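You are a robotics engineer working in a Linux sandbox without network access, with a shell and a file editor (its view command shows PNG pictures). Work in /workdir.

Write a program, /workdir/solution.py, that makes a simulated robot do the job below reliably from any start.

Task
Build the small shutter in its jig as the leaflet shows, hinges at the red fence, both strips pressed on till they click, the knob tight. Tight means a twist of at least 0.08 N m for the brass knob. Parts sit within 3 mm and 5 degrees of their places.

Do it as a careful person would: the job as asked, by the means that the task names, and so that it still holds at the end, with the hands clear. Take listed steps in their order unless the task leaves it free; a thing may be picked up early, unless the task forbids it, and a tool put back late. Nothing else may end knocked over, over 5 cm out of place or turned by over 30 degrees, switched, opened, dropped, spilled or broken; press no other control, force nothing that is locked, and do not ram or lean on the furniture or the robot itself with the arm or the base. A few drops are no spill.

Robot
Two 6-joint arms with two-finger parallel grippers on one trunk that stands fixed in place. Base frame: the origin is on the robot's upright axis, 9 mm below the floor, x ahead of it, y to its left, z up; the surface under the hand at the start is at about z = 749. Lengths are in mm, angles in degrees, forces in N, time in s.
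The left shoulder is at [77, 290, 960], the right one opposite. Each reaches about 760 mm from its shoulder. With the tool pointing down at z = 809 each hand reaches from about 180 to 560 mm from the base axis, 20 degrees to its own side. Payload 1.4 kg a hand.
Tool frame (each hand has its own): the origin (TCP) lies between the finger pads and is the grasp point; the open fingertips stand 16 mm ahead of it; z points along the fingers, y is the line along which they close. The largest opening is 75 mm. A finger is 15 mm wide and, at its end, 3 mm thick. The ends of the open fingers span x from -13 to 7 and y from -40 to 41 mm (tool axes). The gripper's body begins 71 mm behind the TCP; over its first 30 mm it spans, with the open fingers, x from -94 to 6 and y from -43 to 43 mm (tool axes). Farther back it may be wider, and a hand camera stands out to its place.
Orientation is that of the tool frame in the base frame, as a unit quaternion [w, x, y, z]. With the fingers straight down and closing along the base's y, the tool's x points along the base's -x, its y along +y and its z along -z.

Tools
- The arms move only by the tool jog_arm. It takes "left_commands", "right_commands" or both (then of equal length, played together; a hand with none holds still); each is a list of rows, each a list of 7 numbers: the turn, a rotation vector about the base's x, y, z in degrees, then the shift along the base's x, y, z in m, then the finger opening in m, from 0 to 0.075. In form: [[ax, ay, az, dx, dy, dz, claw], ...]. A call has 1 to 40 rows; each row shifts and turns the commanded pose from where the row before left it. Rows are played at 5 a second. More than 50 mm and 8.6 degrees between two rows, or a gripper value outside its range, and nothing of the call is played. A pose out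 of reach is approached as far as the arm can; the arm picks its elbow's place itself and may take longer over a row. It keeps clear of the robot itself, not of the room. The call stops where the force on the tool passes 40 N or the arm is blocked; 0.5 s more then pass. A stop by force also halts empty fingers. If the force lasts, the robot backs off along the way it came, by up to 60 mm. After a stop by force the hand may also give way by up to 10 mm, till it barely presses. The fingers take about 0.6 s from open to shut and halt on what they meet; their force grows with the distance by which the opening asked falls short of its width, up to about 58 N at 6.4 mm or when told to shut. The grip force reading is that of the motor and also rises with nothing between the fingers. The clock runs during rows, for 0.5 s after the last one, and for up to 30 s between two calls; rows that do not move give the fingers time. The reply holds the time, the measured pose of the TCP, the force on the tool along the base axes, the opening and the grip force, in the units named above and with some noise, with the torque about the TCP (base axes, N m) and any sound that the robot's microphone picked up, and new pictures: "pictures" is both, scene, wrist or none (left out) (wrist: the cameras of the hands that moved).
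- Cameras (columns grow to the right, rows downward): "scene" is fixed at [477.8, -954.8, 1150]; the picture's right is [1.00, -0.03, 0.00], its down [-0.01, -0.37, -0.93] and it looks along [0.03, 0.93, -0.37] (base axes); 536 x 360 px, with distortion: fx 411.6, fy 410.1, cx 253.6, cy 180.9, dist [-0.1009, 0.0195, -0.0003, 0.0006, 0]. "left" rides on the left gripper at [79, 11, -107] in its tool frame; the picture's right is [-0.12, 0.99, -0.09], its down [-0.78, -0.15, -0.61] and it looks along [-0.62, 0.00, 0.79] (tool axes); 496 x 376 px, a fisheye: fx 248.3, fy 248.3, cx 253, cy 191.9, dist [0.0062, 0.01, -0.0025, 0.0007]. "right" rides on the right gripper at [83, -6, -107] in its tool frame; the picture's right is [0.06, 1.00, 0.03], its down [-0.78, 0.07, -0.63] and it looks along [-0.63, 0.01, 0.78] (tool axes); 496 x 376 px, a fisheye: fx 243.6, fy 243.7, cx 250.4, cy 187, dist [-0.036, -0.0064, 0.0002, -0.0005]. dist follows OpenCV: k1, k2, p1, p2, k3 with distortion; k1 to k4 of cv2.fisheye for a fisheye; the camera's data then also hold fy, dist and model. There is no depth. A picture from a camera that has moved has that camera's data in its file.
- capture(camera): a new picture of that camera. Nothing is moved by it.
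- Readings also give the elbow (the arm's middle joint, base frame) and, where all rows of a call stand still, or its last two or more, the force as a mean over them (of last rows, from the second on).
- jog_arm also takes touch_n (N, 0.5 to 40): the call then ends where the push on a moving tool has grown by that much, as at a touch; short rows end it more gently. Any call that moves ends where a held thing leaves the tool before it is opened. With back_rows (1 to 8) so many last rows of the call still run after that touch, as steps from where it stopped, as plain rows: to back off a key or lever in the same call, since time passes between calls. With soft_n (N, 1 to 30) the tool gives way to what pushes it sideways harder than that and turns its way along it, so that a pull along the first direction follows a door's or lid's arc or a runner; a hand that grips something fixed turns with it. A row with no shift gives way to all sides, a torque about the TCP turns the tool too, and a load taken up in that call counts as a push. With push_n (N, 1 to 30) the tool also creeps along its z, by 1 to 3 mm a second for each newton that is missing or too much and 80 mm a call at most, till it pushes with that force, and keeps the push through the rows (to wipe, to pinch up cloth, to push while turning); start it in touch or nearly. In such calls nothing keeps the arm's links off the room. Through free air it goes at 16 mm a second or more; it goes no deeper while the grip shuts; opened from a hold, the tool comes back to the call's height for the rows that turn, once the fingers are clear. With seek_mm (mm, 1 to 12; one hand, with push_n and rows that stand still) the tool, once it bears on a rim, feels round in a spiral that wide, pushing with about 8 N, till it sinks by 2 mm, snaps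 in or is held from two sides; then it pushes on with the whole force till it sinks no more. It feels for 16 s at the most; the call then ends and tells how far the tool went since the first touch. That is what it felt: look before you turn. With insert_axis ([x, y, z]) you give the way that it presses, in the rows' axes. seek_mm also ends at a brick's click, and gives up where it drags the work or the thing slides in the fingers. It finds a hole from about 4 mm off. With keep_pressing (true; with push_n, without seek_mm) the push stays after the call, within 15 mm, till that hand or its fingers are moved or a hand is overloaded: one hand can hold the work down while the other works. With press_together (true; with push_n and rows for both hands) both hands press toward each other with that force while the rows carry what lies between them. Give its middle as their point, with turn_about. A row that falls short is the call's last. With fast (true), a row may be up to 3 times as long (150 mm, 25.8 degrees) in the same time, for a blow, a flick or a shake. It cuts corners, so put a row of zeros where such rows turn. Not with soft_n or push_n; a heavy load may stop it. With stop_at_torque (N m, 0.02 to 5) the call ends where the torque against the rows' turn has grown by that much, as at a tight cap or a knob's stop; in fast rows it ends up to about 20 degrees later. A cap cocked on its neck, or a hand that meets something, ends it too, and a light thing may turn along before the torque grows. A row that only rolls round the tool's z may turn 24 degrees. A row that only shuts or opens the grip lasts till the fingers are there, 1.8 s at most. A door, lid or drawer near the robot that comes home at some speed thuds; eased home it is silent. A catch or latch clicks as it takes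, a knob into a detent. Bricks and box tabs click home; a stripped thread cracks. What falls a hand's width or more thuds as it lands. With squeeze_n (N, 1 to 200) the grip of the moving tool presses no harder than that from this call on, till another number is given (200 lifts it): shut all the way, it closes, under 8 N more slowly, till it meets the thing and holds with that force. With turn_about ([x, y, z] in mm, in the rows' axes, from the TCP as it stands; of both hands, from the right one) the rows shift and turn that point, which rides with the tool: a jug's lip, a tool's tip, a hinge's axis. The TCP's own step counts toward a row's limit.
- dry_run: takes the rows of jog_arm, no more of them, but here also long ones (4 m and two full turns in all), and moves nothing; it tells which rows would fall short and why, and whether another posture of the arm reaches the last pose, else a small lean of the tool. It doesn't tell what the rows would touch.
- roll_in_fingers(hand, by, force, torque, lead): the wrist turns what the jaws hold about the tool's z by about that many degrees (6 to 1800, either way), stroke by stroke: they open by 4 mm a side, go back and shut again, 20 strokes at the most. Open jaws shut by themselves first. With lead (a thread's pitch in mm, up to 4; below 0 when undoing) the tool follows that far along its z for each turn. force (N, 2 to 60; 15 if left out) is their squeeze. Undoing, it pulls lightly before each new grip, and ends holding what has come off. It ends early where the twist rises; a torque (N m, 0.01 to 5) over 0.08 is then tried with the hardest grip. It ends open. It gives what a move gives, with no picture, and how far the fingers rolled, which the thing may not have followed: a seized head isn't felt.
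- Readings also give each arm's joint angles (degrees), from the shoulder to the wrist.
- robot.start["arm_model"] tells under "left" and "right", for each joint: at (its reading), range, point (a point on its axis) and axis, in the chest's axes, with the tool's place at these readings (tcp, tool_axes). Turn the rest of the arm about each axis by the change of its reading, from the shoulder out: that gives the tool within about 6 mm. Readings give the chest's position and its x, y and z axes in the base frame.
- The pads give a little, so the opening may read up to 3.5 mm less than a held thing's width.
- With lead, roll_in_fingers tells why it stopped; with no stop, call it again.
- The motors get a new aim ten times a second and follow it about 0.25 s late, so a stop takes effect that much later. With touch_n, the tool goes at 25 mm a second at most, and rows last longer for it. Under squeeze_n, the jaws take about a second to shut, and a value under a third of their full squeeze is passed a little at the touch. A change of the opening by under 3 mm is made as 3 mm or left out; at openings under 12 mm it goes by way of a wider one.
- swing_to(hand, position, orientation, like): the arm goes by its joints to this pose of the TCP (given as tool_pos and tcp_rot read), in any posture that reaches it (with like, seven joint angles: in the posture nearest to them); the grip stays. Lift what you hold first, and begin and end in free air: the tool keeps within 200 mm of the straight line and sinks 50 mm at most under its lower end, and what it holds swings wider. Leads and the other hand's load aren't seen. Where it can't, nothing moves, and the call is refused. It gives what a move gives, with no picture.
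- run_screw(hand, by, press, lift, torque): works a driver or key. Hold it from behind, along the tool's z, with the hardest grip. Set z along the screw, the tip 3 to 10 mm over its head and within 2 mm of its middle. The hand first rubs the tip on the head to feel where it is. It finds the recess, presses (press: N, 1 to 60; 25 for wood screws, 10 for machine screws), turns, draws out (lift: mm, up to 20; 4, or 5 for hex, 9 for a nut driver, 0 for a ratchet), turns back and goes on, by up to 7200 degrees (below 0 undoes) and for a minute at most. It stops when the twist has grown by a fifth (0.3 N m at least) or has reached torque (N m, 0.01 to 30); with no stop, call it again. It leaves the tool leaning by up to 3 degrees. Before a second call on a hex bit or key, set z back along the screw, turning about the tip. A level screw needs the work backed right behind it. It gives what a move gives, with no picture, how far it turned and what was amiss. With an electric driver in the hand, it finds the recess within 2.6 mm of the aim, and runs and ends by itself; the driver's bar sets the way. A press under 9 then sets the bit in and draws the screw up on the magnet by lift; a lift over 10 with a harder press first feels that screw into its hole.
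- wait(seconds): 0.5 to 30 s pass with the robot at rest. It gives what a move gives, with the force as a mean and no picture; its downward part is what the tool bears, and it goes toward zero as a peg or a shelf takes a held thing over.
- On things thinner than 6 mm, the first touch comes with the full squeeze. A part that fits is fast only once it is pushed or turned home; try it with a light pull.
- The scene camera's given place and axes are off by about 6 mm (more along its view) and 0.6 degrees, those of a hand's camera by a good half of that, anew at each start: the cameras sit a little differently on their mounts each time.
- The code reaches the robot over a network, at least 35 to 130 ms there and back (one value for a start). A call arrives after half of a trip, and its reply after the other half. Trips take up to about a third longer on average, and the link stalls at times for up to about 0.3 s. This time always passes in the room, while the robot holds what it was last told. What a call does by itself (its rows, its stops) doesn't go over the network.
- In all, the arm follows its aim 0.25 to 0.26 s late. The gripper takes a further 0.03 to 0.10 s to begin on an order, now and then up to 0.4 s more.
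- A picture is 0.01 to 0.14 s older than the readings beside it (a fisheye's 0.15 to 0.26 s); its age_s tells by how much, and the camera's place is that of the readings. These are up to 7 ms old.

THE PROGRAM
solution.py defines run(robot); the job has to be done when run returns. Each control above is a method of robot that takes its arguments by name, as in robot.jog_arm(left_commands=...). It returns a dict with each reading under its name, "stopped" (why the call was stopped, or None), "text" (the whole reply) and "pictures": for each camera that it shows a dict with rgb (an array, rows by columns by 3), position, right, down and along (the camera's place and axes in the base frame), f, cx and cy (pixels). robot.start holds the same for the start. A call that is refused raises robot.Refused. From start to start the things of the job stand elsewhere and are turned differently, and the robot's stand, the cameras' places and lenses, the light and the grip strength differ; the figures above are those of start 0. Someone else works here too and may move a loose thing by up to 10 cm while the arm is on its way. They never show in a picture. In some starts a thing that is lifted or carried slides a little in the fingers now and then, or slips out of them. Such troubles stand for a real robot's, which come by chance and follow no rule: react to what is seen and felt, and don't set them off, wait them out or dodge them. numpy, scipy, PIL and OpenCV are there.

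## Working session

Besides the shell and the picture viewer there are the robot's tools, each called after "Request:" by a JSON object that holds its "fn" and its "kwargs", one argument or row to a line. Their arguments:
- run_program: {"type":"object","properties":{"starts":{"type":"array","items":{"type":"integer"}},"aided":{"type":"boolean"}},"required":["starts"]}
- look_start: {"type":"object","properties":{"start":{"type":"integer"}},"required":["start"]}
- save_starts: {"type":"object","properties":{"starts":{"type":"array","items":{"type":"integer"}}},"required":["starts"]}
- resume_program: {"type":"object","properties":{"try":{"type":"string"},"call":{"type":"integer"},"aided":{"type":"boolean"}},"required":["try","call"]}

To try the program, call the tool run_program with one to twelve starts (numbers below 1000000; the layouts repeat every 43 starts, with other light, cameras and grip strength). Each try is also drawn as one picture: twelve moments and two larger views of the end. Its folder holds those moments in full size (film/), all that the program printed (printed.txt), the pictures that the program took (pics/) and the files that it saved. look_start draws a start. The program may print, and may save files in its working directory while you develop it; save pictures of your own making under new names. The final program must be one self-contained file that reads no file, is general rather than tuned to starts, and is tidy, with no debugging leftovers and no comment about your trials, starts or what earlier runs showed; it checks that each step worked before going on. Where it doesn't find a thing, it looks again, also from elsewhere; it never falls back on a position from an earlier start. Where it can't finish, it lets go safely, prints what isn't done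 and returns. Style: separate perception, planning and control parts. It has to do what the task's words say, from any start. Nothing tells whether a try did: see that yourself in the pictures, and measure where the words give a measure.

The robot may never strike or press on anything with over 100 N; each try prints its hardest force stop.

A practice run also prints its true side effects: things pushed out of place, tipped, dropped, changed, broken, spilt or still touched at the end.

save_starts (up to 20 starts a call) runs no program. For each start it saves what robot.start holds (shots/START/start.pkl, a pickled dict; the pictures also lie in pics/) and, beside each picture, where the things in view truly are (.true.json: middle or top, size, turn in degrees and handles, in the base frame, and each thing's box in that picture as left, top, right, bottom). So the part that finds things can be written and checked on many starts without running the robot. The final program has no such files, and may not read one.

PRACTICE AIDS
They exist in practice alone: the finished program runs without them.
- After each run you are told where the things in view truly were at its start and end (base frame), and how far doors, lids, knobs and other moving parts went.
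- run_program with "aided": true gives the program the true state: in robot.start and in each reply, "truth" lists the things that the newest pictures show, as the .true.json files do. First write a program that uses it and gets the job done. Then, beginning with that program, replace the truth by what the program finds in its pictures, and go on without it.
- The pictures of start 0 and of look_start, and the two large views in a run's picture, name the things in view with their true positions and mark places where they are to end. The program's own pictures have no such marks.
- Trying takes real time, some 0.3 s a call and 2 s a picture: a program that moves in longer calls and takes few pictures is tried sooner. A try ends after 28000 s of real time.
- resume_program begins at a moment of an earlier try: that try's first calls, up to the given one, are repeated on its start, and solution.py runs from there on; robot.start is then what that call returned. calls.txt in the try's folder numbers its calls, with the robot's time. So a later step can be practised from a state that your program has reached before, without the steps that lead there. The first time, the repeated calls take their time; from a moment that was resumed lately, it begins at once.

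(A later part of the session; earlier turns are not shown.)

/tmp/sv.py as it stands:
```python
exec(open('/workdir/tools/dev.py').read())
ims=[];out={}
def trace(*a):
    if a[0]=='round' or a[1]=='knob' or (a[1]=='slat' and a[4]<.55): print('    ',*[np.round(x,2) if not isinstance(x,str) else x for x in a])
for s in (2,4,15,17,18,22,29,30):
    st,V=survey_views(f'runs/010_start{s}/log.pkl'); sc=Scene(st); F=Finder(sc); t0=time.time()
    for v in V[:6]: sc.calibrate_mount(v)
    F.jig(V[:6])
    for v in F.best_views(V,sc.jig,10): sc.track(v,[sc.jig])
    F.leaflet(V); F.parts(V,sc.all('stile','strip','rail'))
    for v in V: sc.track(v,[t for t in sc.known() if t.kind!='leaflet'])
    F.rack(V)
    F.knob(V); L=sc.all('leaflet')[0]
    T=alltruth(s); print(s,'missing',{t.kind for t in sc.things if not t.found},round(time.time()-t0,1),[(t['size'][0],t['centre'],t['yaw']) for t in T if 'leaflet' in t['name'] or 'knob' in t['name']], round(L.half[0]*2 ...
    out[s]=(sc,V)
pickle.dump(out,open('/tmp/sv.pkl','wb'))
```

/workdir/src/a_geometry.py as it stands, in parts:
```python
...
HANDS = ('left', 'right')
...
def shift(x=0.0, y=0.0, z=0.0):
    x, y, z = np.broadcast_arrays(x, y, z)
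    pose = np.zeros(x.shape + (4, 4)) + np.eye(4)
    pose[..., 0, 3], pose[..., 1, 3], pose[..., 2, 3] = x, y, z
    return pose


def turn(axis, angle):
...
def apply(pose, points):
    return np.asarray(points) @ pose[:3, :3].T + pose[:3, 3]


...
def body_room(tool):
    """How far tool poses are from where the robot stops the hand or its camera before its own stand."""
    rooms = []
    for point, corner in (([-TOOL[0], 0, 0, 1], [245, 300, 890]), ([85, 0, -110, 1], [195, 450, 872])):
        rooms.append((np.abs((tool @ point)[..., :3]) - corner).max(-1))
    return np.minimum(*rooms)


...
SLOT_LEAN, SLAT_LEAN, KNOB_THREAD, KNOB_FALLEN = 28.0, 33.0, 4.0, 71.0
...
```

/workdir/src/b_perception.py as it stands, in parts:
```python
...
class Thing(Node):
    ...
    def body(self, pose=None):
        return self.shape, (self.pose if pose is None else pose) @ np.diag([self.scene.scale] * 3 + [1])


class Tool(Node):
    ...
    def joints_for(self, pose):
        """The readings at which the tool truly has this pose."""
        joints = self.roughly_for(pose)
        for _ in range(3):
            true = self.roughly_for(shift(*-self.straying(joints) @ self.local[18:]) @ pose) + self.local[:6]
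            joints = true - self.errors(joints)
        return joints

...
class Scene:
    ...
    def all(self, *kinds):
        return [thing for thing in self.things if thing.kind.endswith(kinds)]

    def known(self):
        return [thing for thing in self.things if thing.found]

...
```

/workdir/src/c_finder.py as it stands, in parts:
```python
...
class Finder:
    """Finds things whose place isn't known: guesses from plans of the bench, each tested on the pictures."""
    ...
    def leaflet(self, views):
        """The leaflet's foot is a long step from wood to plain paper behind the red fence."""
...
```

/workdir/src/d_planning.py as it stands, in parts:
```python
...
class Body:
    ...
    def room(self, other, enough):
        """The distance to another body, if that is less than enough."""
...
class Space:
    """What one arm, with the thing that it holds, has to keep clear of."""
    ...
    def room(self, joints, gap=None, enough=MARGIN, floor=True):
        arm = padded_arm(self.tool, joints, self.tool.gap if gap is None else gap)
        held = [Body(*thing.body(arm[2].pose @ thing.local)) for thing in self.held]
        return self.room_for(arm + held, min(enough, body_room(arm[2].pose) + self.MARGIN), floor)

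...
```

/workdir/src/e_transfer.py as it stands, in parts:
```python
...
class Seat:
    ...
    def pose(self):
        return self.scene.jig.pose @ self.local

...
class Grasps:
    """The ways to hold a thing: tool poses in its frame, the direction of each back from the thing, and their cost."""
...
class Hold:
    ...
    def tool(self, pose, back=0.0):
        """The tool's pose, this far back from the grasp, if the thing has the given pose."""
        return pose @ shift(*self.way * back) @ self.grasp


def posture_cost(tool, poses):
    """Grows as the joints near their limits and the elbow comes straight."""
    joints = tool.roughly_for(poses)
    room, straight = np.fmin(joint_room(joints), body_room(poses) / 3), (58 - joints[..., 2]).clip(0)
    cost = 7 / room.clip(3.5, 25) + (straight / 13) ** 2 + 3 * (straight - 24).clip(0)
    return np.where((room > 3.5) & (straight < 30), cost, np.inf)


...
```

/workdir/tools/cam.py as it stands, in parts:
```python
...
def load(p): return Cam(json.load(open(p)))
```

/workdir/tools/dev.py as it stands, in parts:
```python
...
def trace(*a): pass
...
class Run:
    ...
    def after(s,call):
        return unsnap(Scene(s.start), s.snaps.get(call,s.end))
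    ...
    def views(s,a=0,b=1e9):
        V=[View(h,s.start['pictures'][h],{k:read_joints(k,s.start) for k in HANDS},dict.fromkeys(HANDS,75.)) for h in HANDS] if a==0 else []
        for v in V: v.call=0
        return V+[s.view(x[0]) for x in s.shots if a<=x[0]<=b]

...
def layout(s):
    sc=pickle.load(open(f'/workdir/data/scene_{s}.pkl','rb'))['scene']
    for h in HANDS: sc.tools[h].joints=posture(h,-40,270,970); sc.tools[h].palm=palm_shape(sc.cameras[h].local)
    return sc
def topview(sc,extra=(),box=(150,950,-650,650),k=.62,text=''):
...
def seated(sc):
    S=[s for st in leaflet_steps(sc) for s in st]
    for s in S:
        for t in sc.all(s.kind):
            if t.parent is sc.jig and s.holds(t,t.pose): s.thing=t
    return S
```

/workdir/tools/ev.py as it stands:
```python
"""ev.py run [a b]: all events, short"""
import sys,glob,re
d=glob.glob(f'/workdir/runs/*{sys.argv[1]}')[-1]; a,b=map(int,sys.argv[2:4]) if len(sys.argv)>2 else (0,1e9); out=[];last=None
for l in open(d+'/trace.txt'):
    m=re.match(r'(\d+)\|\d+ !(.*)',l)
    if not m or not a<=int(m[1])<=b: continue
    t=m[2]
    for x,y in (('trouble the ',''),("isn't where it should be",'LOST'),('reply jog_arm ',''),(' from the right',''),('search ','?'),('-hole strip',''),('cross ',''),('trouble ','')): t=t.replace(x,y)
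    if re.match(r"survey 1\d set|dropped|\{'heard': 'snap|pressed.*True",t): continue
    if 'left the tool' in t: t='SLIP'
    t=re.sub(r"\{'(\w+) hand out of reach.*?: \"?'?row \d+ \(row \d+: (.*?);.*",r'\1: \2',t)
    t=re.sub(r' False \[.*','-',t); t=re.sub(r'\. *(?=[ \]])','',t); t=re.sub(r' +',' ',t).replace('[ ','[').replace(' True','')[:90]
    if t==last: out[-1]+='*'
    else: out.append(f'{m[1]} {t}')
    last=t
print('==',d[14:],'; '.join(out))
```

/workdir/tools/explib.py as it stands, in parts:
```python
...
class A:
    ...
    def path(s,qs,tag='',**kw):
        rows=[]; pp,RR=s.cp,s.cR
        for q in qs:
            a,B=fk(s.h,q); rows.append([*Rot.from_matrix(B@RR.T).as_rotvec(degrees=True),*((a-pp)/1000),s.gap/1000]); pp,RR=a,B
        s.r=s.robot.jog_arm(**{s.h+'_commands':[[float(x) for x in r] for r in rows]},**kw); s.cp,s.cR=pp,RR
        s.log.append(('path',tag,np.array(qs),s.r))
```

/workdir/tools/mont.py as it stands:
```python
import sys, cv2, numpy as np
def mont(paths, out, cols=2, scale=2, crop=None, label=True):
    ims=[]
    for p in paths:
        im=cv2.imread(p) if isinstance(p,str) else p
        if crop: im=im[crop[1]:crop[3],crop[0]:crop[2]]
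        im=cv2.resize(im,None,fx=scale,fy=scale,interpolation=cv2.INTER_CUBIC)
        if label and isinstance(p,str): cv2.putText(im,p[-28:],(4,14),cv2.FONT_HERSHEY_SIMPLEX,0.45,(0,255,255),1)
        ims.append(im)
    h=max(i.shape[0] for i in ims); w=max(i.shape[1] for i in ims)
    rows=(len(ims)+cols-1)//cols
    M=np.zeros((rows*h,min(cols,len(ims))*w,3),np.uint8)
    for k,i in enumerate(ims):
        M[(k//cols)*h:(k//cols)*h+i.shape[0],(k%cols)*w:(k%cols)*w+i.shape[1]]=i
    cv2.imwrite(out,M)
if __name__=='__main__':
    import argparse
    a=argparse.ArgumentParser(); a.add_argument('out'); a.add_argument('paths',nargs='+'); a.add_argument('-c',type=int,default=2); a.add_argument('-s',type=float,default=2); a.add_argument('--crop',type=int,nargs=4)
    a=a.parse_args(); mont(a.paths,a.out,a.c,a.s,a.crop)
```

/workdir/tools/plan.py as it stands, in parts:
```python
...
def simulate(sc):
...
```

```bash
cd /workdir && sed -n 312,330p src/a_geometry.py; cat > /tmp/t.py <<'EOF'
exec(open('/workdir/tools/dev.py').read())
ims=[topview(layout(s),text=str(s),k=.55) for s in (39,27,35,15)]
h,w=ims[0].shape[:2]
ims+=[cv2.resize(cv2.imread(f'/workdir/shots/{s}/pics/000_scene.png'),(w,h)) for s in (39,27)]
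mont(ims,'/workdir/view/o.png',2,1)
EOF
rm -f view/o.png; python3 /tmp/t.py
```

```text
    shape.box((-half[0], half[0]), (-half[1], half[1]), (0, floor), WOOD)
    for side in (-1, 1):
        shape.box(np.multiply(bars, side), (-half[1], half[1]), (floor, top), WOOD)
    return shape.finish()


def leaflet_shape(half_width):
    """The leaning card and its prop, with room to spare at the top; the origin is the middle of its foot."""
    shape = Shape((half_width, 0, 0))
    profile = np.array([(1, 0, 0), (1.08, 0.5, 1.36), (1.08, 0.66, 1.36), (1, 0.98, 0)]) * half_width
    shape.hull([(side * x, y, z) for side in (-1, 1) for x, y, z in profile], PAPER)
    return shape.finish()


FINGER_OUTLINE = np.array([(6.4, 23.1, -50.5), (6.1, 14.85, -29.8), (5.9, 7.6, -11.9), (5.8, 2.75, 15.7),
                           (4.6, 0.6, 16.4), (-5.55, 0.4, 16.1), (-18.2, 0.37, 1.85), (-45, 2.1, -28.15)])
FINGERTIP = 16.0
```

View /workdir/view/o.png

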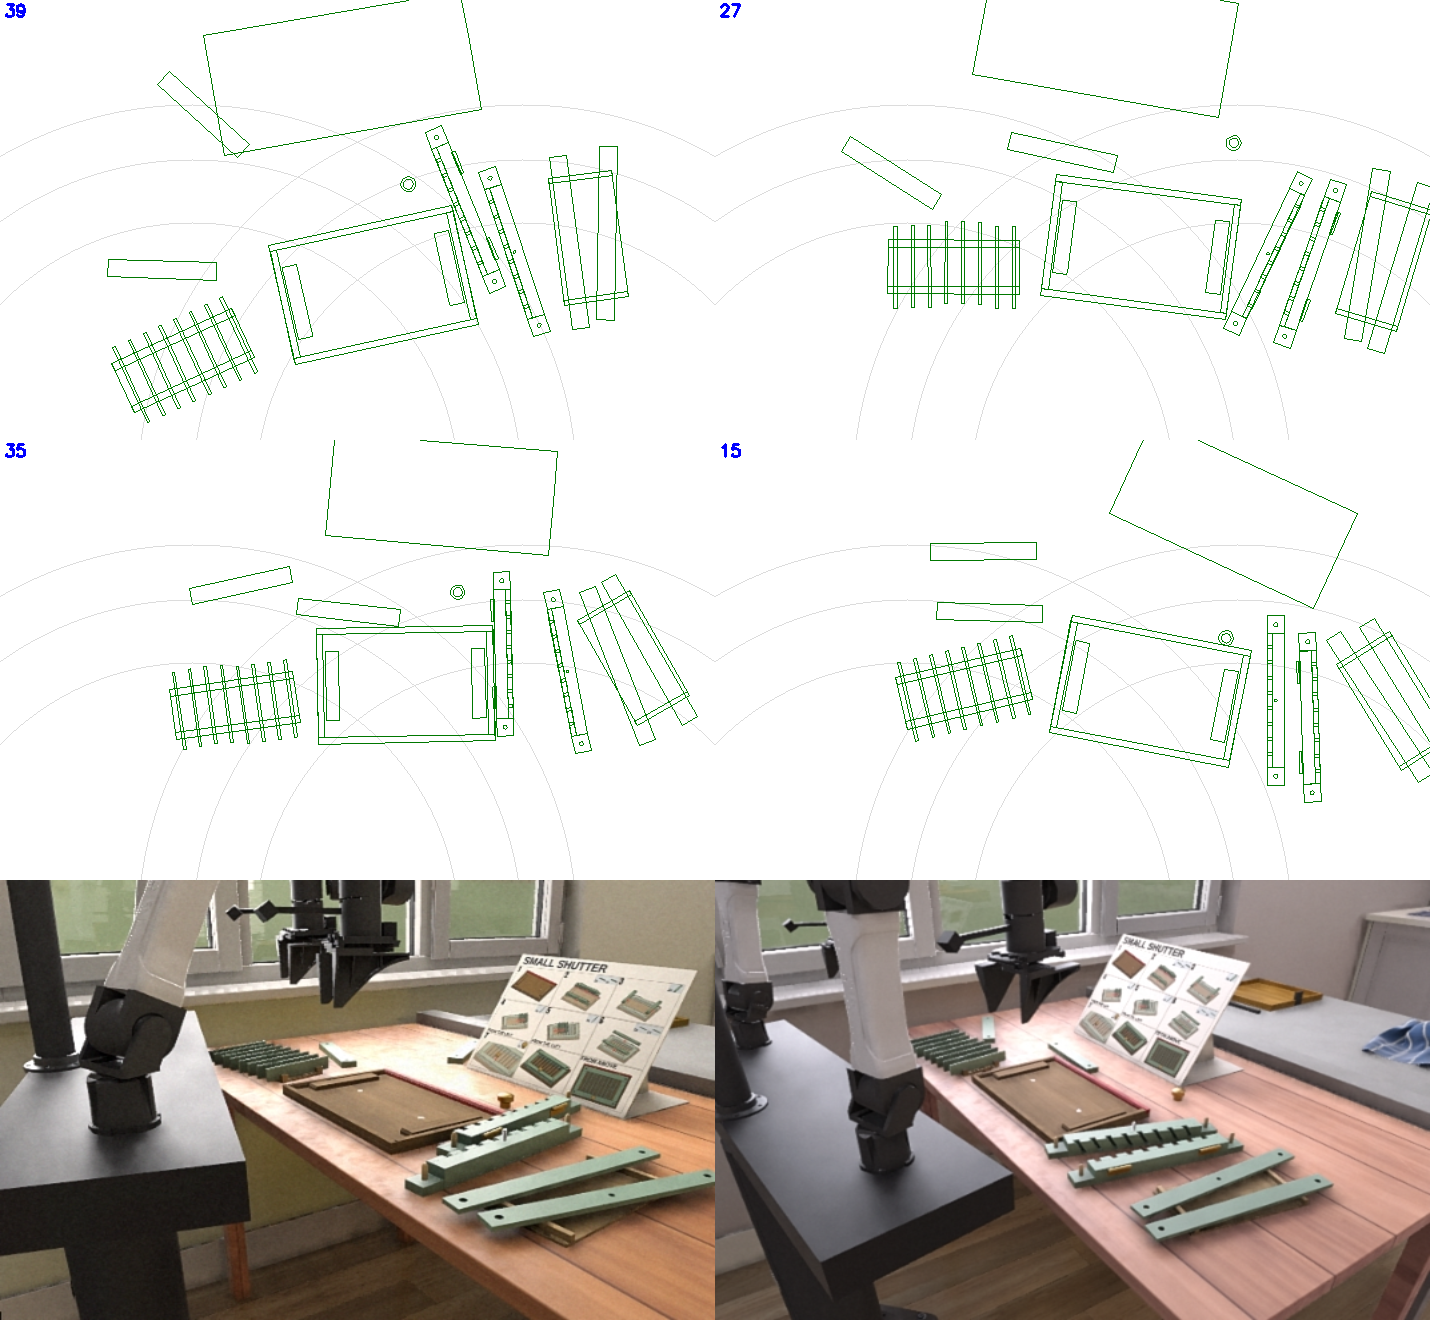

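```bash
cd /workdir && cat tools/lf.py; cat tools/sv.py; python3 - <<'EOF'
import json
for t in json.load(open('/workdir/shots/39/pics/000_scene.true.json')): 
    if isinstance(t,dict) and ('leaf' in t['name'] or 'rail' in t['name']): print(t)
EOF
grep -n "def leaflet\|def find_leaflet" -A42 src/c_finder.py
```

```text
"""lf.py runs: leaflet belief against truth (refit with REFIT=1)"""
exec(open('/workdir/tools/dev.py').read())
for name in sys.argv[1:]:
    R=Run(name); last=max(int(l.split('|')[0]) for l in open(R.dir+'/trace.txt') if '!survey' in l); sc=R.after(last); T={}
    if os.environ.get('REFIT'): Finder(sc).leaflet(R.views(0,last))
    for c in R.calls[:last]:
        for t in c[2].get('truth',[]): T[t['name']]=t
    for c in R.calls:
        for t in c[2].get('truth',[]):
            if 'leaflet' in t['name']: L=t
    if not T: continue
    A,B=np.array([(apply(t.body()[1],(t.shape.low+t.shape.high)/2)*[1,1,0],np.multiply(x['centre'],[1,1,0])) for t in sc.all('stile','strip','knob','rack') for x in T.values() if x['name'].endswith(t.kind)]).swapaxes(0,1)
    a,b=(A-A.mean(0))@[1,1j,0],(B-B.mean(0))@[1,1j,0]; M=shift(*B.mean(0))@turn('z',np.degrees(np.angle((b*a.conj()).sum())))@shift(*-A.mean(0))
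    lf=sc.all('leaflet')[0]; F=shift(*L['centre'])@turn('z',L['yaw'])@shift(y=-L['size'][1]/2); E=apply(inv(F)@M@lf.pose,np.outer([-1,1],lf.half))
    print(name[4:],L['size'],'over left %.0f right %.0f  front %.0f %.0f'%(-E[0,0]-L['size'][0]/2,E[1,0]-L['size'][0]/2,*-E[:,1]),flush=True)
"""sv.py runs...: replays the survey on recorded views and checks it against the truth"""
exec(open('/workdir/tools/dev.py').read())
if os.environ.get('T'):
    def trace(*a): print(*['%.2f'%x if isinstance(x,float) else x for x in a])
def replay(name):
    R=Run(name); last=max(int(l.split('|')[0]) for l in open(R.dir+'/trace.txt') if '!survey' in l); V=R.views(1,last); sc=Scene(R.start)
    class S(Survey):
        def look_from(s,hand,route):
            if V: s.views.append(V.pop(0)); sc.enter(s.views[-1])
            return True
        def cover(s,points,wanted,most):
            for _ in range(most): s.look_from(0,0)
    s=S(sc,None,R.start); s.find_kit(); return R,sc,s,last
def check(R,sc,s,last):
    T={}
    for c in R.calls[:last]:
        for t in c[2].get('truth',[]): T[(t['name'],tuple(t['centre'][:2]))]=t
    A=[];B=[];bad=[];size=0;K=[]
    for t in sc.known():
        c=[x for x in T.values() if x['name'].endswith(t.kind) and t.kind not in FITTINGS]
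        if not c: continue
        mid=apply(t.body()[1],(t.shape.low+t.shape.high)/2); x=min(c,key=lambda x:norm(x['centre']-mid)); K.append(t.kind); A.append(mid); B.append(x['centre'])
        if 'stile' in t.kind:
            size=x['size'][0]/310
            if abs((yaw(t.pose)-x['yaw']+180)%360-180)>20: bad.append('FLIP '+t.kind)
    A=np.array(A);B=np.array(B); r=Rotation.align_vectors(B-B.mean(0),A-A.mean(0))[0]; e=norm(r.apply(A-A.mean(0))-B+B.mean(0))
    M={}; bad+=[(k,a.round()) for k,a,x in zip(K,A,e) if x>max(6,.6*e.max())]
    for v in s.views:
        sv=sc.save()
        for t,m in sc.track(v,[t for t in sc.known() if t.kind not in FITTINGS[1:]]).items(): M[t.kind]=M.get(t.kind,Match())+m
        sc.restore(sv)
    return 'err %.1f/%.1f dz %.1f scale %+.3f+-%.3f'%(e.mean(),e.max(),(A-B).mean(0)[2],sc.scale-size,sc.doubt[0,0]**.5),' '.join('%s %d'%(k[:3],100*m.share) for k,m in M.items()),bad,[t.kind for t in sc.things if not t.found]
if __name__=='__main__':
  for name in sys.argv[1:]:
    t0=time.process_time(); R,sc,s,last=replay(name); t1=time.process_time()-t0
    print(name[4:],len(s.views),'%.0fs'%t1,*check(R,sc,s,last),flush=True)
    pickle.dump(dict(start=R.start,scene=sc),open(f'/workdir/data/scene_{int(name.split("start")[1])%43}.pkl','wb'))
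251:    def leaflet(self, views):
252-        """The leaflet's foot is a long step from wood to plain paper behind the red fence."""
253-        scene, leaflet = self.scene, self.scene.all('leaflet')[0]
254-        plan = Plan(scene, views, apply(scene.jig.pose, [0, 280, 0]), 550, 0)
255-        on_jig = apply(inv(scene.jig.pose), plan.points)
256-        behind = (np.abs(on_jig[..., 0]) < 220) & (on_jig[..., 1] > 125) & (on_jig[..., 1] < 420)
257-
258-        plan.values = plan.values.clip(np.percentile(plan.values[behind], 15), None)
259-
260-        def foot(mean):
261-            steps = np.sort([mean(x, 6, 90, 8) - mean(x, -8, 90, 10) for x in (-135, -45, 45, 135)], 0)
262-            return np.maximum(steps[:3].mean(0), -steps[1:].mean(0))
263-
264-        for score, spot in plan.spots(foot, 4, (100, 15), where=behind):
265-            facing = spot[:3, 1] @ scene.jig.pose[:3, 1]
266-            spot = spot @ turn('z', 180 * (facing < 0))
267-            xs = np.arange(-350, 351, 5.0)
268-            paper, wood = plan.along(spot, xs, 6), plan.along(spot, xs, -7)
269-            step = np.median((paper - wood)[40:100])
270-            if abs(facing) > 0.8 and step > 0.05:
271-                plain = 0.5 - np.abs(paper - np.median(paper[40:100])) / step
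272-                gain = np.cumsum(np.minimum(plain.clip(-0.5, 0.3), ((paper - wood) / step - 0.45).clip(-0.25)))
273-                width = xs - xs[:, None]
274-                merit = np.where((width > 370) & (width < 500), gain - gain[:, None], -np.inf)
275-                ends = xs[list(np.unravel_index(merit.argmax(), merit.shape))]
276-                leaflet.shape = leaflet_shape((np.ptp(ends) / 2 + 5) / scene.scale)
277-                scene.put(leaflet, scene.jig, inv(scene.jig.local) @ spot @ shift(ends.mean(), -2), np.zeros(6))
278-                return
279-
280-    def knob(self, views, middle, reach, may_lie):
281-        """The knob is a small ring of edges or a yellow spot. It stands, unless it may lie and is clearly seen to."""
282-        scene, knob = self.scene, self.scene.all('knob')[0]
283-        plan = BluenessPlan(scene, views, middle, reach, 14)
284-        free = self.unexplained(plan.points)
285-        spots = plan.yellow_spots(2, free)
286-        for height, count in ((22, 4), (32, 2), (13, 2)):
287-            spots += EdgePlan(scene, views, middle, reach, height).rings(knob.half[0], count, free)
288-        guesses = [self.knob_guess(views, knob, spot, 0) for _, spot in spots]
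289-        if not self.settle_on(views, guesses, least=0.78 if may_lie else 0.66, count=4) and may_lie:
290-            guesses += [self.knob_guess(views, knob, spot, tilt) for _, spot in spots for tilt in (KNOB_FALLEN, 180)]
291-            self.settle_on(views, guesses, least=0.72, count=5)
292-
293-    def knob_guess(self, views, knob, spot, tilt):
```

```bash
cd /workdir && REFIT=1 timeout 500 python3 tools/lf.py 038_start{28,29,30,31,32,33,34,35,36,37,38,39}; cat > /tmp/t.py <<'EOF'
exec(open('/workdir/tools/dev.py').read())
R=Run('038_start39'); last=max(int(l.split('|')[0]) for l in open(R.dir+'/trace.txt') if '!survey' in l); sc=R.after(last)
lf=sc.all('leaflet')[0]; print(lf.pose[:3,3],lf.half); Finder(sc).leaflet(R.views(0,last)); print(lf.pose[:3,3],lf.half,sc.scale)
s2=layout(39); lf=s2.all('leaflet')[0]; print(lf.pose[:3,3],lf.half,s2.scale, lf.shape.low,lf.shape.high)
EOF
python3 /tmp/t.py; cat src/g_survey.py
```

```text
start28 [411.0, 188.0, 260.0] over left 6 right 3  front 2 0
start29 [448.0, 205.0, 283.0] over left 10 right 2  front -2 -1
start30 [389.0, 179.0, 246.0] over left 13 right 2  front -2 0
start31 [446.0, 205.0, 282.0] over left 5 right 4  front 4 -3
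start32 [445.0, 204.0, 281.0] over left 4 right 1  front 3 -3
start33 [437.0, 200.0, 276.0] over left 12 right 6  front -2 -3
start34 [415.0, 190.0, 262.0] over left 6 right 4  front 2 -4
start35 [395.0, 181.0, 249.0] over left 0 right 5  front 6 4
start36 [444.0, 203.0, 280.0] over left 8 right 2  front -8 -0
start37 [436.0, 200.0, 275.0] over left 8 right 1  front -2 3
start38 [427.0, 196.0, 270.0] over left 6 right 2  front -2 -4
start39 [391.0, 179.0, 247.0] over left 8 right 1  front -5 3
[709.3    8.07 741.82] [236.95   0.     0.  ]
[715.58 -23.85 741.79] [200.   0.   0.] 1.0190769502927188
[709.3    8.07 741.82] [236.95   0.     0.  ] 1.0190769502927188 [-232.52    0.      0.  ] [232.52 216.24 297.62]


# ======================================================================================================================
# The job: getting to know the bench, then part after part
# ======================================================================================================================


class Survey:
    """Moves the cameras about till the things that aren't known are found."""

    def __init__(self, scene, arms, start):
        self.scene, self.arms, self.finder = scene, arms, Finder(scene)
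        joints = {hand: tool.joints for hand, tool in scene.tools.items()}
        self.views = [View(hand, start['pictures'][hand], joints, dict.fromkeys(HANDS, OPEN)) for hand in HANDS]
        for view in self.views:
            scene.calibrate_mount(view)
        self.lookouts, self.places = {hand: Lookout(scene, hand) for hand in HANDS}, []

    def look_from(self, hand, route):
        if route:
            self.arms[hand].travel(route, OPEN)
            self.views.append(self.arms[hand].look())
        return bool(route)

    def resume(self):
        """Returns the belief about the arms from older views to the present."""
        self.scene.enter(self.views[-1])

    def park(self, hand):
        """Takes an arm out of the other's way."""
        space, arm = Space(self.scene, hand), self.arms[hand]
        for inward in (-40, -25, -10, 0):
            joints = posture(hand, inward, 270, 970)
            if space.room(joints, enough=40) >= 40 or not inward:
                if np.abs(joints - arm.tool.joints).max() > 3:
                    arm.travel(space.route(joints))
                return

    def first_look(self):
        """Finds the jig from high postures close to the trunk. Till the leaflet is seen, a large one is assumed."""
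        scene, leaflet = self.scene, self.scene.all('leaflet')[0]
        for inward, reach, height in ((0, 300, 985), (28, 320, 985), (15, 240, 985), (30, 260, 960), (12, 350, 965)):
            for hand in sorted(HANDS, key=lambda hand: abs(scene.tools[hand].pose[1, 3])):
                if self.look_from(hand, Space(scene, hand).route(posture(hand, inward, reach, height))):
                    scene.calibrate_mount(self.views[-1])
            if inward:
                first_doubt = scene.doubt.copy()
                self.finder.jig(self.views)
                if scene.jig.found:
                    self.finder.refit(self.views, first_doubt, 6)
                    scene.put(leaflet, scene.jig, shift(y=190), np.zeros(6))
                    self.finder.leaflet(self.views)
                self.resume()
                if scene.jig.found:
                    return first_doubt
        raise Trouble("the jig wasn't found")

    def cover(self, points, wanted, most):
        """Takes new views, with whichever hand is nearer, till each of the points was seen well enough."""
        seen = np.zeros(len(points))
        for _ in range(most):
            lacking = (wanted - seen).clip(0)
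            if lacking.mean() < 0.1 * wanted:
                break
            side = np.average(np.tanh(points[:, 1] / 100), weights=lacking)
            for hand in HANDS[::1 if side > 0 else -1]:
                lookout = self.lookouts[hand]
                if self.look_from(hand, lookout.route(points, lacking, self.places)):
                    camera = self.scene.cameras[hand].pose
                    seen += lookout.worth(camera[None], points)[0]
                    self.places.append(camera[:3, 3])
                    break

    def bench(self):
        """Points on the part of the bench where the kit is laid out."""
        x, y = np.meshgrid(np.arange(-560, 561, 56.0), np.arange(-130, 300, 52.0))
        return apply(self.scene.jig.pose, np.c_[x.ravel(), y.ravel(), 0 * x.ravel() + 20])

    def around(self, place, reach):
        x, y = np.meshgrid(*[np.linspace(-reach, reach, 7) + middle for middle in place[:2]])
        return apply(self.scene.table.pose, np.c_[x.ravel(), y.ravel(), 0 * x.ravel() + 20])

    def find_kit(self):
        """Looks over the bench, from more and more places, till all of the kit is found."""
        scene, finder = self.scene, self.finder
        first_doubt = self.first_look()

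        def missing(*kinds):
            return [thing for thing in scene.all(*kinds) if not thing.found]

        def find_parts(*method):
            parts = missing('stile', 'strip', 'rail')
            if parts:
                finder.parts(self.views, parts, *method)
            if any(thing.found for thing in parts):
                finder.refit(self.views, first_doubt, 2)

        for attempt, most in enumerate((10, 6, 6, 6)):
            self.cover(self.bench(), 1.3, most)
            middle = apply(scene.jig.pose, [0, 100, 0])
            finder.refit(self.views, first_doubt, 4)
            finder.leaflet(self.views)
            for _ in range(2):
                find_parts(Plan, bar_pattern, 0.6)
            if missing('rack'):
                finder.rack(self.views)
            find_parts(EdgePlan, frame_pattern, 0.7)
            for thing in missing('stile', 'strip', 'rail') * (attempt > 0):
                finder.stray(self.views, thing, middle, 650)
            finder.rest()
            if missing('knob'):
                finder.knob(self.views, middle, 500 if attempt < 2 else 650, may_lie=attempt > 1)
            self.resume()
            trace('!survey', len(self.views), {thing.kind for thing in missing('')})
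            if not missing(''):
                return scene.mark_bench()
        raise Trouble("the %s wasn't found" % missing('')[0].kind)

    def search(self, thing, likely):
        """Looks for a thing, which may be at one of the likely poses, around its last place and then all over the bench.

        Each wide look is followed by a close one at what was most like the thing.
        """
        scene, finder = self.scene, self.finder
        self.views, self.places = [], self.places[-6:]

        def look(points, wanted, most):
            count, middle, thing.found = len(self.views), points.mean(0), False
            self.cover(points, wanted, most)
            if not self.views:
                raise Trouble('no place to look from')
            for view in self.views[count:]:
                scene.track(view, [known for known in scene.known() if known.kind not in FITTINGS[1:]])
            finder.refit_rack(self.views)
            reach = np.abs(points - middle).max() + thing.half[0] + 30
            if thing.kind == 'knob':
                finder.knob(self.views, middle, reach, may_lie=True)
            else:
                finder.stray(self.views, thing, middle, reach, likely)
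            self.resume()
            trace('!search', thing.kind, len(self.views), thing.found, thing.pose[:3, 3].round(), thing.pose[2, :3])

        near = self.around(thing.pose[:3, 3], 110 + thing.half[0] / 2)
        for wide in ((near, 2.5, 4), (near, 2.5, 3), (self.bench(), 1.3, 8)):
            look(*wide)
            if finder.lead is not None:
                look(self.around(finder.lead, 10 + thing.half[0] / 2), 5, 3)
            if thing.found:
                return
        raise Trouble("the %s wasn't found" % thing.kind)
```

```bash
cd /workdir && (timeout 280 python3 tools/sv.py 038_start39 038_start34 & timeout 280 python3 tools/sv.py 038_start38 038_start35; wait); (timeout 280 python3 tools/plan.py 39 34 & timeout 280 python3 tools/plan.py 38 35; wait)
```

```text
start39 16 22s err 0.6/1.1 dz 4.2 scale -0.001+-0.002 hin 89 stu 84 cro 94 two 92 thr 90 sla 77 kno 92 jig 82 [] []
start38 16 23s err 1.1/2.4 dz 3.9 scale +0.001+-0.001 hin 88 stu 84 cro 85 two 95 thr 94 sla 72 kno 91 jig 82 [] []
start34 16 22s err 0.9/1.7 dz 0.2 scale +0.001+-0.002 hin 73 stu 80 cro 80 two 88 thr 90 sla 64 kno 85 jig 76 [] []
start35 16 23s err 7.7/21.6 dz 10.1 scale -0.017+-0.002 hin 89 stu 79 cro 93 two 84 thr 87 sla 64 kno 89 jig 81 [('slat', array([463., 296., 774.])), ('slat', array([457., 324., 774.]))] []
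38 hi2 st10_st4 cr2 cr6 sl5 sl4 sl3 sl3 sl2 sl2 sl2 sl2 th2 tw2 kn4 stroke31 11s
39 kn7_st2 hi4 cr1 cr18> sl8 sl8 sl7 sl6 sl5 sl3 sl3 sl3 th1 tw3 kn1 stroke32 55s
35 kn8_st8_st3 hi16_hi5 DRAG56 cr5 DRAG26 cr13> sl6 sl7 sl10 sl9 sl8 sl6 sl5 sl4 th2 tw7 kn1 stroke31 51s
34 hi2 st4 cr1 cr9_cr2 sl37x>FLIP sl22 sl16 sl9 sl5 sl4 sl3 sl3 tw1 th4 kn1 stroke7 25s
```

```bash
cd /workdir && cat > /tmp/t.py <<'EOF'
import sys; sys.argv=sys.argv[:1]
exec(open('/workdir/tools/plan.py').read().split("if __name__")[0])
sc=layout(34); ims=[topview(sc,text='34')]
simulate(sc); S=seated(sc); seat=S[-1]; print(seat.pose.round(2))
grasps = Grasps(seat.thing)
around = shift(z=KNOB_THREAD / 2) @ turn('z', np.arange(0, -360, -7.5)) @ grasps.pose[grasps.tilt == 0][0]
for h in HANDS:
    sp=Space(sc,h,[seat.thing],alone=True)
    for g in around[::2]:
        j=sp.tool.joints_for(seat.pose@g); print(h,j.round(),body_room(seat.pose@g).round(),posture_cost(sp.tool,seat.pose@g).round(1), round(sp.room(j,46,8),1) if np.isfinite(j).all() else None)
sc=layout(27); sc.random=np.random.default_rng(0); simulate(sc); ims.append(topview(sc,text='27')); pickle.dump(sc,open('/tmp/s27.pkl','wb'))
mont(ims,'/workdir/view/o.png',2,1)
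EOF
rm -f view/o.png; timeout 500 python3 /tmp/t.py; grep -n "def body_room" -A12 src/*.py; grep -n "def joint_room" -A8 src/*.py
```

```text
[[  -0.25    0.97    0.    237.1 ]
 [  -0.97   -0.25    0.   -134.62]
 [   0.      0.      1.    803.12]
 [   0.      0.      0.      1.  ]]
left [-71.  61.  46.  69.  -0.  30.] -19.0 inf -3.1
left [-72.  59.  52.  67.  -0.  44.] -30.0 inf -13.7
left [-72.  55.  58.  64.  -0.  58.] -39.0 inf -22.8
left [-73.  52.  64.  61.  -0.  73.] -46.0 inf -29.9
left [-73.  49.  69.  58.  -0.  88.] -50.0 inf -34.3
left [-73.  47.  74.  56.  -0. 103.] -52.0 inf -35.9
left [-72.  44.  79.  54.  -0. 118.] -50.0 inf -34.5
left [-71.  42.  82.  53.  -0. 134.] -46.0 inf -30.1
left [-70.  41.  84.  52.  -0. 151.] -39.0 inf -23.2
left [-68.  40.  86.  51.  -0. 167.] -30.0 inf -14.1
left [ -67.   40.   86.   51.    0. -176.] -20.0 inf -3.5
left [ -65.   41.   85.   52.    0. -160.] -8.0 inf 7.9
left [ -64.   42.   82.   53.    0. -144.] 3.0 inf 8
left [ -63.   44.   79.   54.    0. -128.] 14.0 inf 8
left [ -62.   46.   75.   56.    0. -112.] 23.0 inf 8
left [-62.  49.  70.  58.   0. -97.] 30.0 0.7 8
left [-62.  52.  64.  61.   0. -82.] 35.0 0.6 6.4
left [-63.  55.  58.  64.   0. -67.] 36.0 0.6 6.1
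left [-64.  58.  52.  66.   0. -53.] 35.0 0.8 8
left [-64.  61.  47.  69.   0. -39.] 30.0 1.4 8
left [-66.  63.  42.  71.   0. -25.] 23.0 2.3 8
left [-67.  65.  40.  72.   0. -11.] 14.0 3.4 8
left [-68.  65.  40.  72.   0.   2.] 4.0 inf 8
left [-69.  64.  42.  71.  -0.  16.] -8.0 inf 8
right [ 37.  -2. 145.  34.  -0. 142.] -19.0 inf -3.1
right [ 40.  -3. 146.  34.  -0. 160.] -30.0 inf -13.7
right [ 43.  -3. 146.  34.  -0. 178.] -39.0 inf -22.8
right [  46.   -3.  146.   34.   -0. -163.] -46.0 inf -29.9
right [  49.   -2.  145.   34.   -0. -146.] -50.0 inf -34.3
right [  52.   -0.  144.   34.   -0. -128.] -52.0 inf -35.9
right [  53.    2.  141.   34.   -0. -112.] -50.0 inf -34.5
right [ 54.   4. 139.  34.  -0. -96.] -46.0 inf -30.1
right [ 54.   6. 136.  35.  -0. -81.] -39.0 inf -23.2
right [ 53.   8. 134.  35.  -0. -67.] -30.0 inf -14.1
right [ 52.  10. 131.  35.  -0. -53.] -20.0 inf -3.5
right [ 50.  12. 129.  36.  -0. -40.] -8.0 inf 7.9
right [ 48.  13. 128.  36.  -0. -26.] 3.0 inf 8
right [ 46.  14. 127.  36.  -0. -14.] 14.0 1.5 8
right [ 44.  14. 126.  37.  -0.  -1.] 23.0 0.9 8
right [ 41.  14. 127.  36.  -0.  12.] 30.0 0.7 8
right [ 39.  14. 127.  36.  -0.  25.] 35.0 0.6 4.8
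right [ 37.  13. 129.  36.  -0.  37.] 36.0 0.7 1.6
right [ 35.  11. 131.  36.  -0.  51.] 35.0 0.9 2.7
right [ 34.   9. 133.  35.  -0.  64.] 30.0 1.2 7.6
right [ 33.   7. 136.  35.  -0.  78.] 23.0 inf 8
right [ 33.   5. 138.  34.  -0.  93.] 14.0 inf 8
right [ 33.   2. 141.  34.  -0. 109.] 4.0 inf 8
right [ 35.   0. 143.  34.  -0. 125.] -8.0 inf 8
src/a_geometry.py:118:def body_room(tool):
src/a_geometry.py-119-    """How far tool poses are from where the robot stops the hand or its camera before its own stand."""
src/a_geometry.py-120-    rooms = []
src/a_geometry.py-121-    for point, corner in (([-TOOL[0], 0, 0, 1], [245, 300, 890]), ([85, 0, -110, 1], [195, 450, 872])):
src/a_geometry.py-122-        rooms.append((np.abs((tool @ point)[..., :3]) - corner).max(-1))
src/a_geometry.py-123-    return np.minimum(*rooms)
src/a_geometry.py-124-
src/a_geometry.py-125-
src/a_geometry.py-126-def joint_twists(frames):
src/a_geometry.py-127-    """The twist in the base frame that one degree of each joint makes."""
src/a_geometry.py-128-    return np.array([adjoint(frame)[:, 3 + 'xyz'.index(axis)] for frame, axis in zip(frames, JOINT_AXES)]).T
src/a_geometry.py-129-
src/a_geometry.py-130-
src/a_geometry.py:113:def joint_room(joints):
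src/a_geometry.py-114-    """Degrees left to the nearest joint limit; below zero for a posture that the arm can't take."""
src/a_geometry.py-115-    return np.nan_to_num(np.minimum(joints - JOINT_LOW, JOINT_HIGH - joints).min(-1), nan=-99.0)
src/a_geometry.py-116-
src/a_geometry.py-117-
src/a_geometry.py-118-def body_room(tool):
src/a_geometry.py-119-    """How far tool poses are from where the robot stops the hand or its camera before its own stand."""
src/a_geometry.py-120-    rooms = []
src/a_geometry.py-121-    for point, corner in (([-TOOL[0], 0, 0, 1], [245, 300, 890]), ([85, 0, -110, 1], [195, 450, 872])):
```

View /workdir/view/o.png

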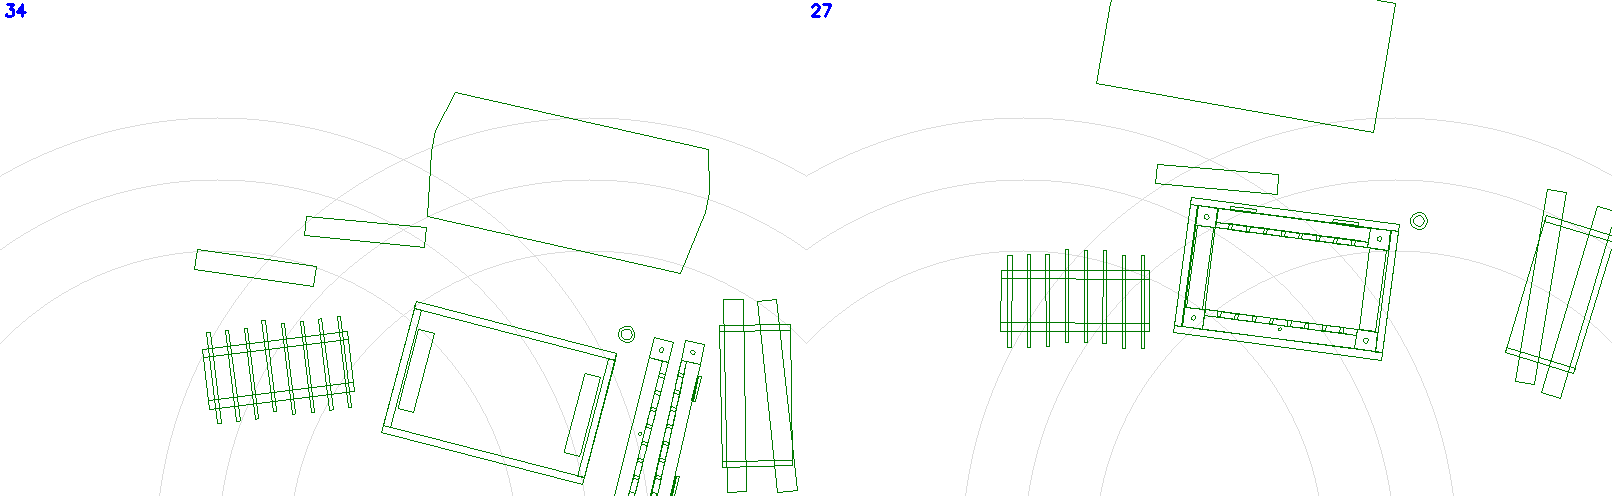

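```bash
cd /workdir && cat > /tmp/t.py <<'EOF'
exec(open('/workdir/tools/dev.py').read())
ims=[]
for s in (39,27,0,34,5,12):
    p=json.load(open(f'/workdir/shots/{s}/pics/000_scene.json')); im=cv2.resize(cv2.imread(f'/workdir/shots/{s}/pics/000_scene.png'),None,fx=1.5,fy=1.5)
    R=np.array([p['right'],p['down'],p['along']]); K=np.array([[p['f'],0,p['cx']],[0,p.get('fy',p['f']),p['cy']],[0,0,1]])
    def line(a,b,col):
        P=(np.linspace(a,b,30)-p['position'])@R.T; P=P[(P[:,2]>50)&(np.abs(P[:,:2]).max(1)<.8*P[:,2])]
        if len(P)>1: cv2.polylines(im,[np.int32(cv2.projectPoints(P,np.zeros(3),np.zeros(3),K,np.array(p['dist']))[0]*1.5)],False,col)
    def box(x,y,z,col):
        C=np.array(list(itertools.product(x,y,z)),float)
        for a,b in itertools.combinations(C,2):
            if (a!=b).sum()==1: line(a,b,col)
    box((-150,135),(-410,410),(790,840),(0,255,0))
    for sg in (-1,1): box((0,135),(sg*230,sg*370),(840,1040),(0,0,255))
    ims.append(im)
mont(ims,'/workdir/view/o.png',2,1)
EOF
rm -f view/o.png; timeout 500 python3 /tmp/t.py
```

```text
(no output)
```

View /workdir/view/o.png

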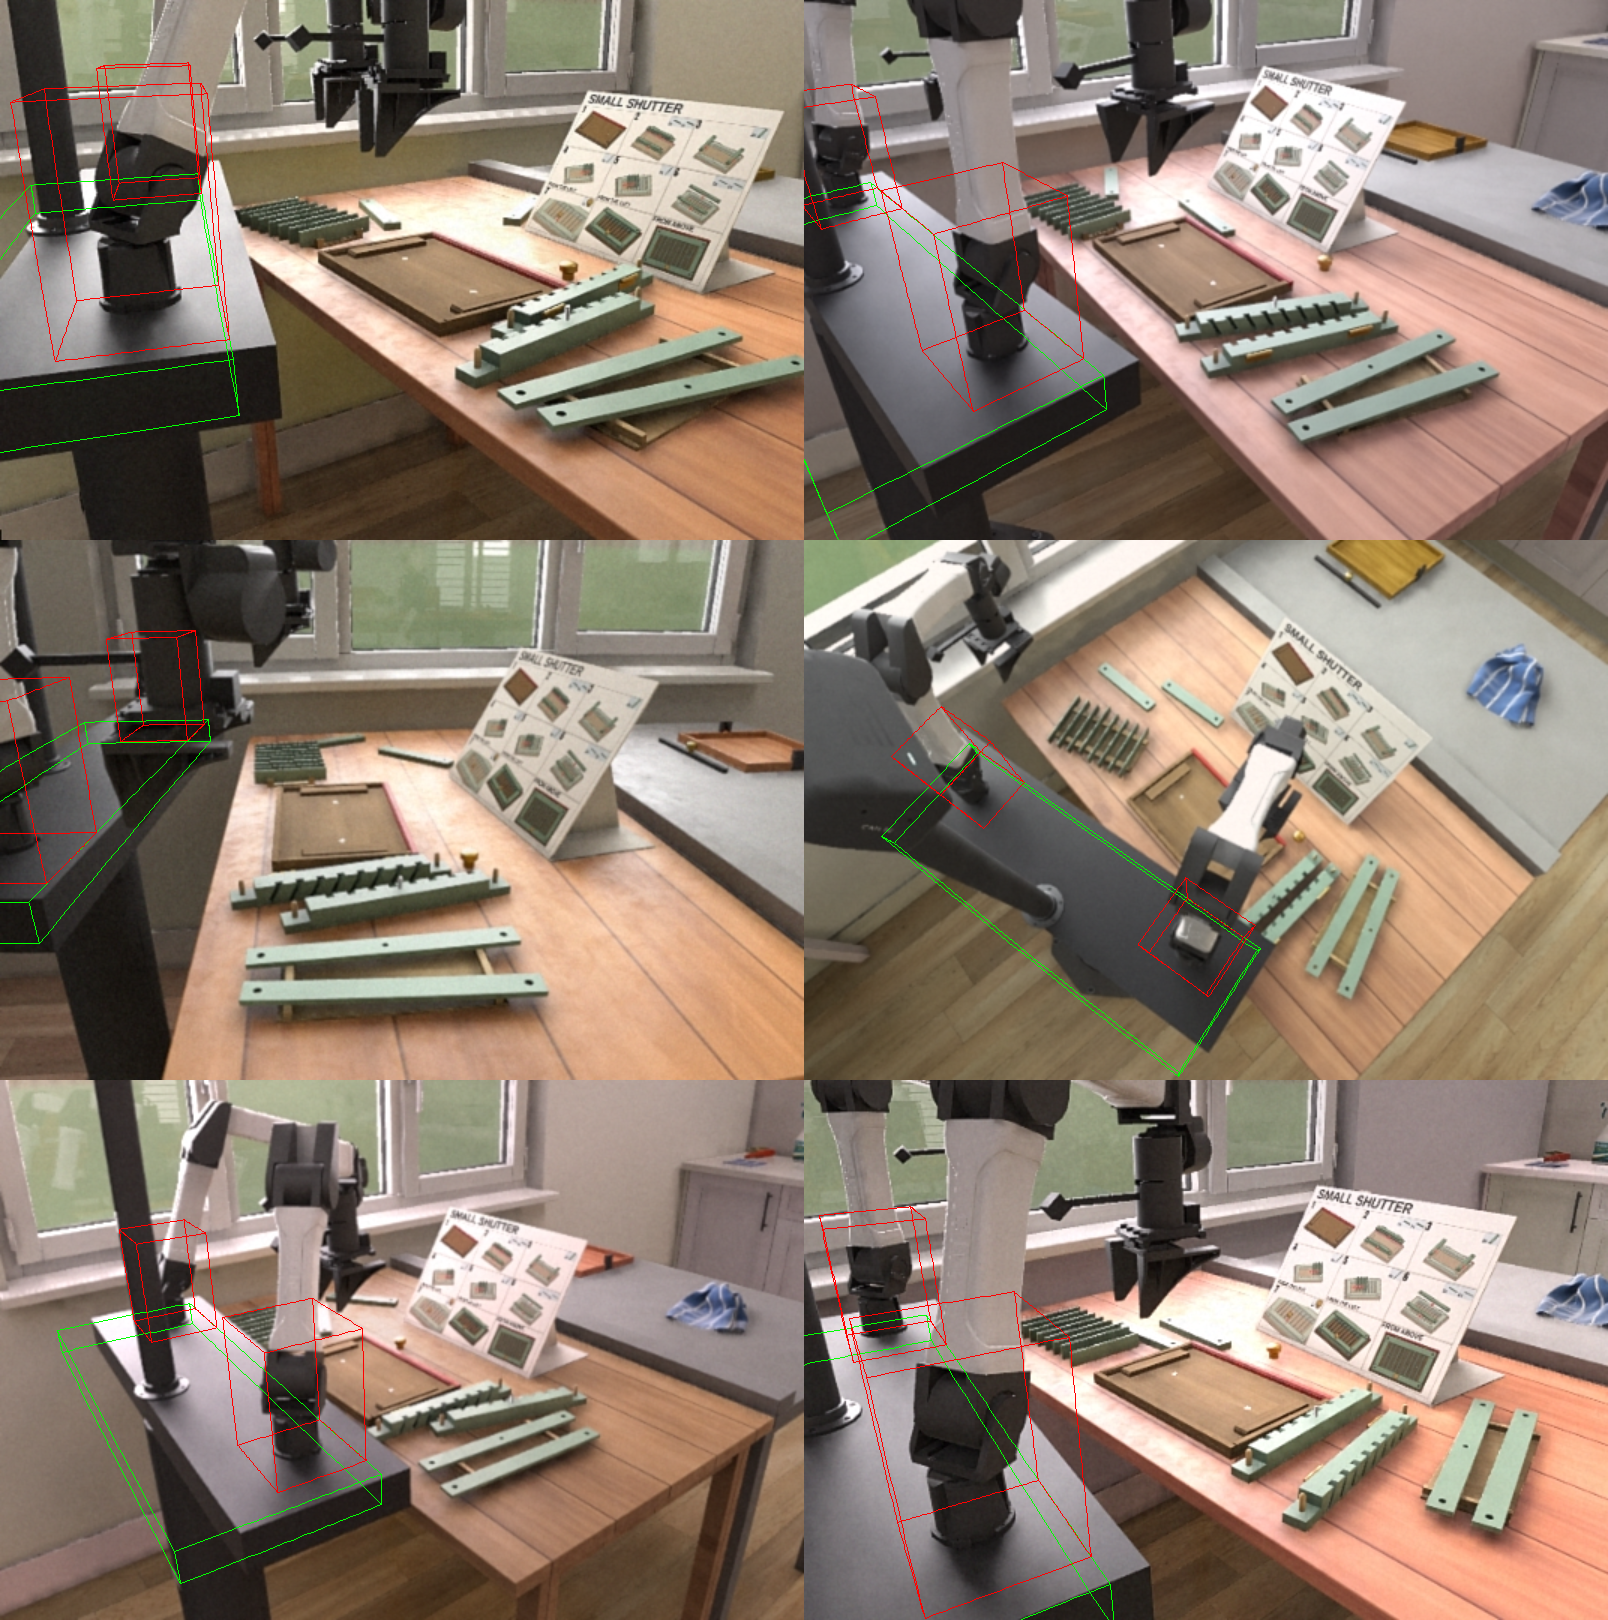

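```bash
cd /workdir && sed -i 's/box((-150,135),(-410,410),(790,840),(0,255,0))/box((-90,170),(-420,420),(790,840),(0,255,0))/; s/for sg in (-1,1): box((0,135),(sg\*230,sg\*370),(840,1040),(0,0,255))/box((-90,90),(-90,90),(300,790),(0,0,255))/' /tmp/t.py; rm -f view/o.png; timeout 500 python3 /tmp/t.py; cat > /tmp/t2.py <<'EOF'
exec(open('/workdir/tools/dev.py').read())
for s in range(43):
    T=[t for c in ('scene','left','right') for t in json.load(open(f'/workdir/shots/{s}/pics/000_{c}.true.json')).get('things',[])] if 0 else []
    if not os.path.exists(f'/workdir/data/scene_{s}.pkl'): continue
    sc=layout(s); out=[]
    for t in sc.known():
        P=apply(t.body()[1],t.shape.points); P=P[np.abs(P[:,1])<435]
        if len(P) and P[:,0].min()<200: out.append((t.kind[:7],int(P[:,0].min())))
    print(s,int(sc.table.pose[2,3]),out)
EOF
python3 /tmp/t2.py; python3 tools/ev.py 038_start34 0 110 | cut -c1-220
```

```text
0 750 []
1 737 []
2 732 [('rack', 189), ('slat', 199), ('slat', 181), ('slat', 159)]
3 732 []
4 742 []
5 738 []
6 750 []
7 741 [('hinged ', 198), ('studded', 182)]
8 737 []
9 740 [('studded', 195)]
10 747 [('three-h', 144), ('rest', 179)]
11 747 []
12 751 []
13 749 []
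14 745 []
15 740 []
17 739 [('studded', 158), ('three-h', 197)]
18 751 [('studded', 125), ('two-hol', 184)]
19 737 [('three-h', 175)]
20 729 []
21 744 []
22 739 []
23 740 []
24 740 []
25 739 []
26 731 [('hinged ', 171), ('studded', 143), ('two-hol', 136), ('three-h', 162), ('rest', 184)]
27 738 []
28 737 []
29 751 []
30 748 []
31 747 [('studded', 197)]
32 735 []
33 733 []
34 743 [('hinged ', 91), ('studded', 96), ('jig', 167)]
35 755 []
36 751 []
37 745 [('slat', 195)]
38 740 []
39 741 [('rack', 199), ('slat', 194), ('slat', 180)]
== 038_start34 
```

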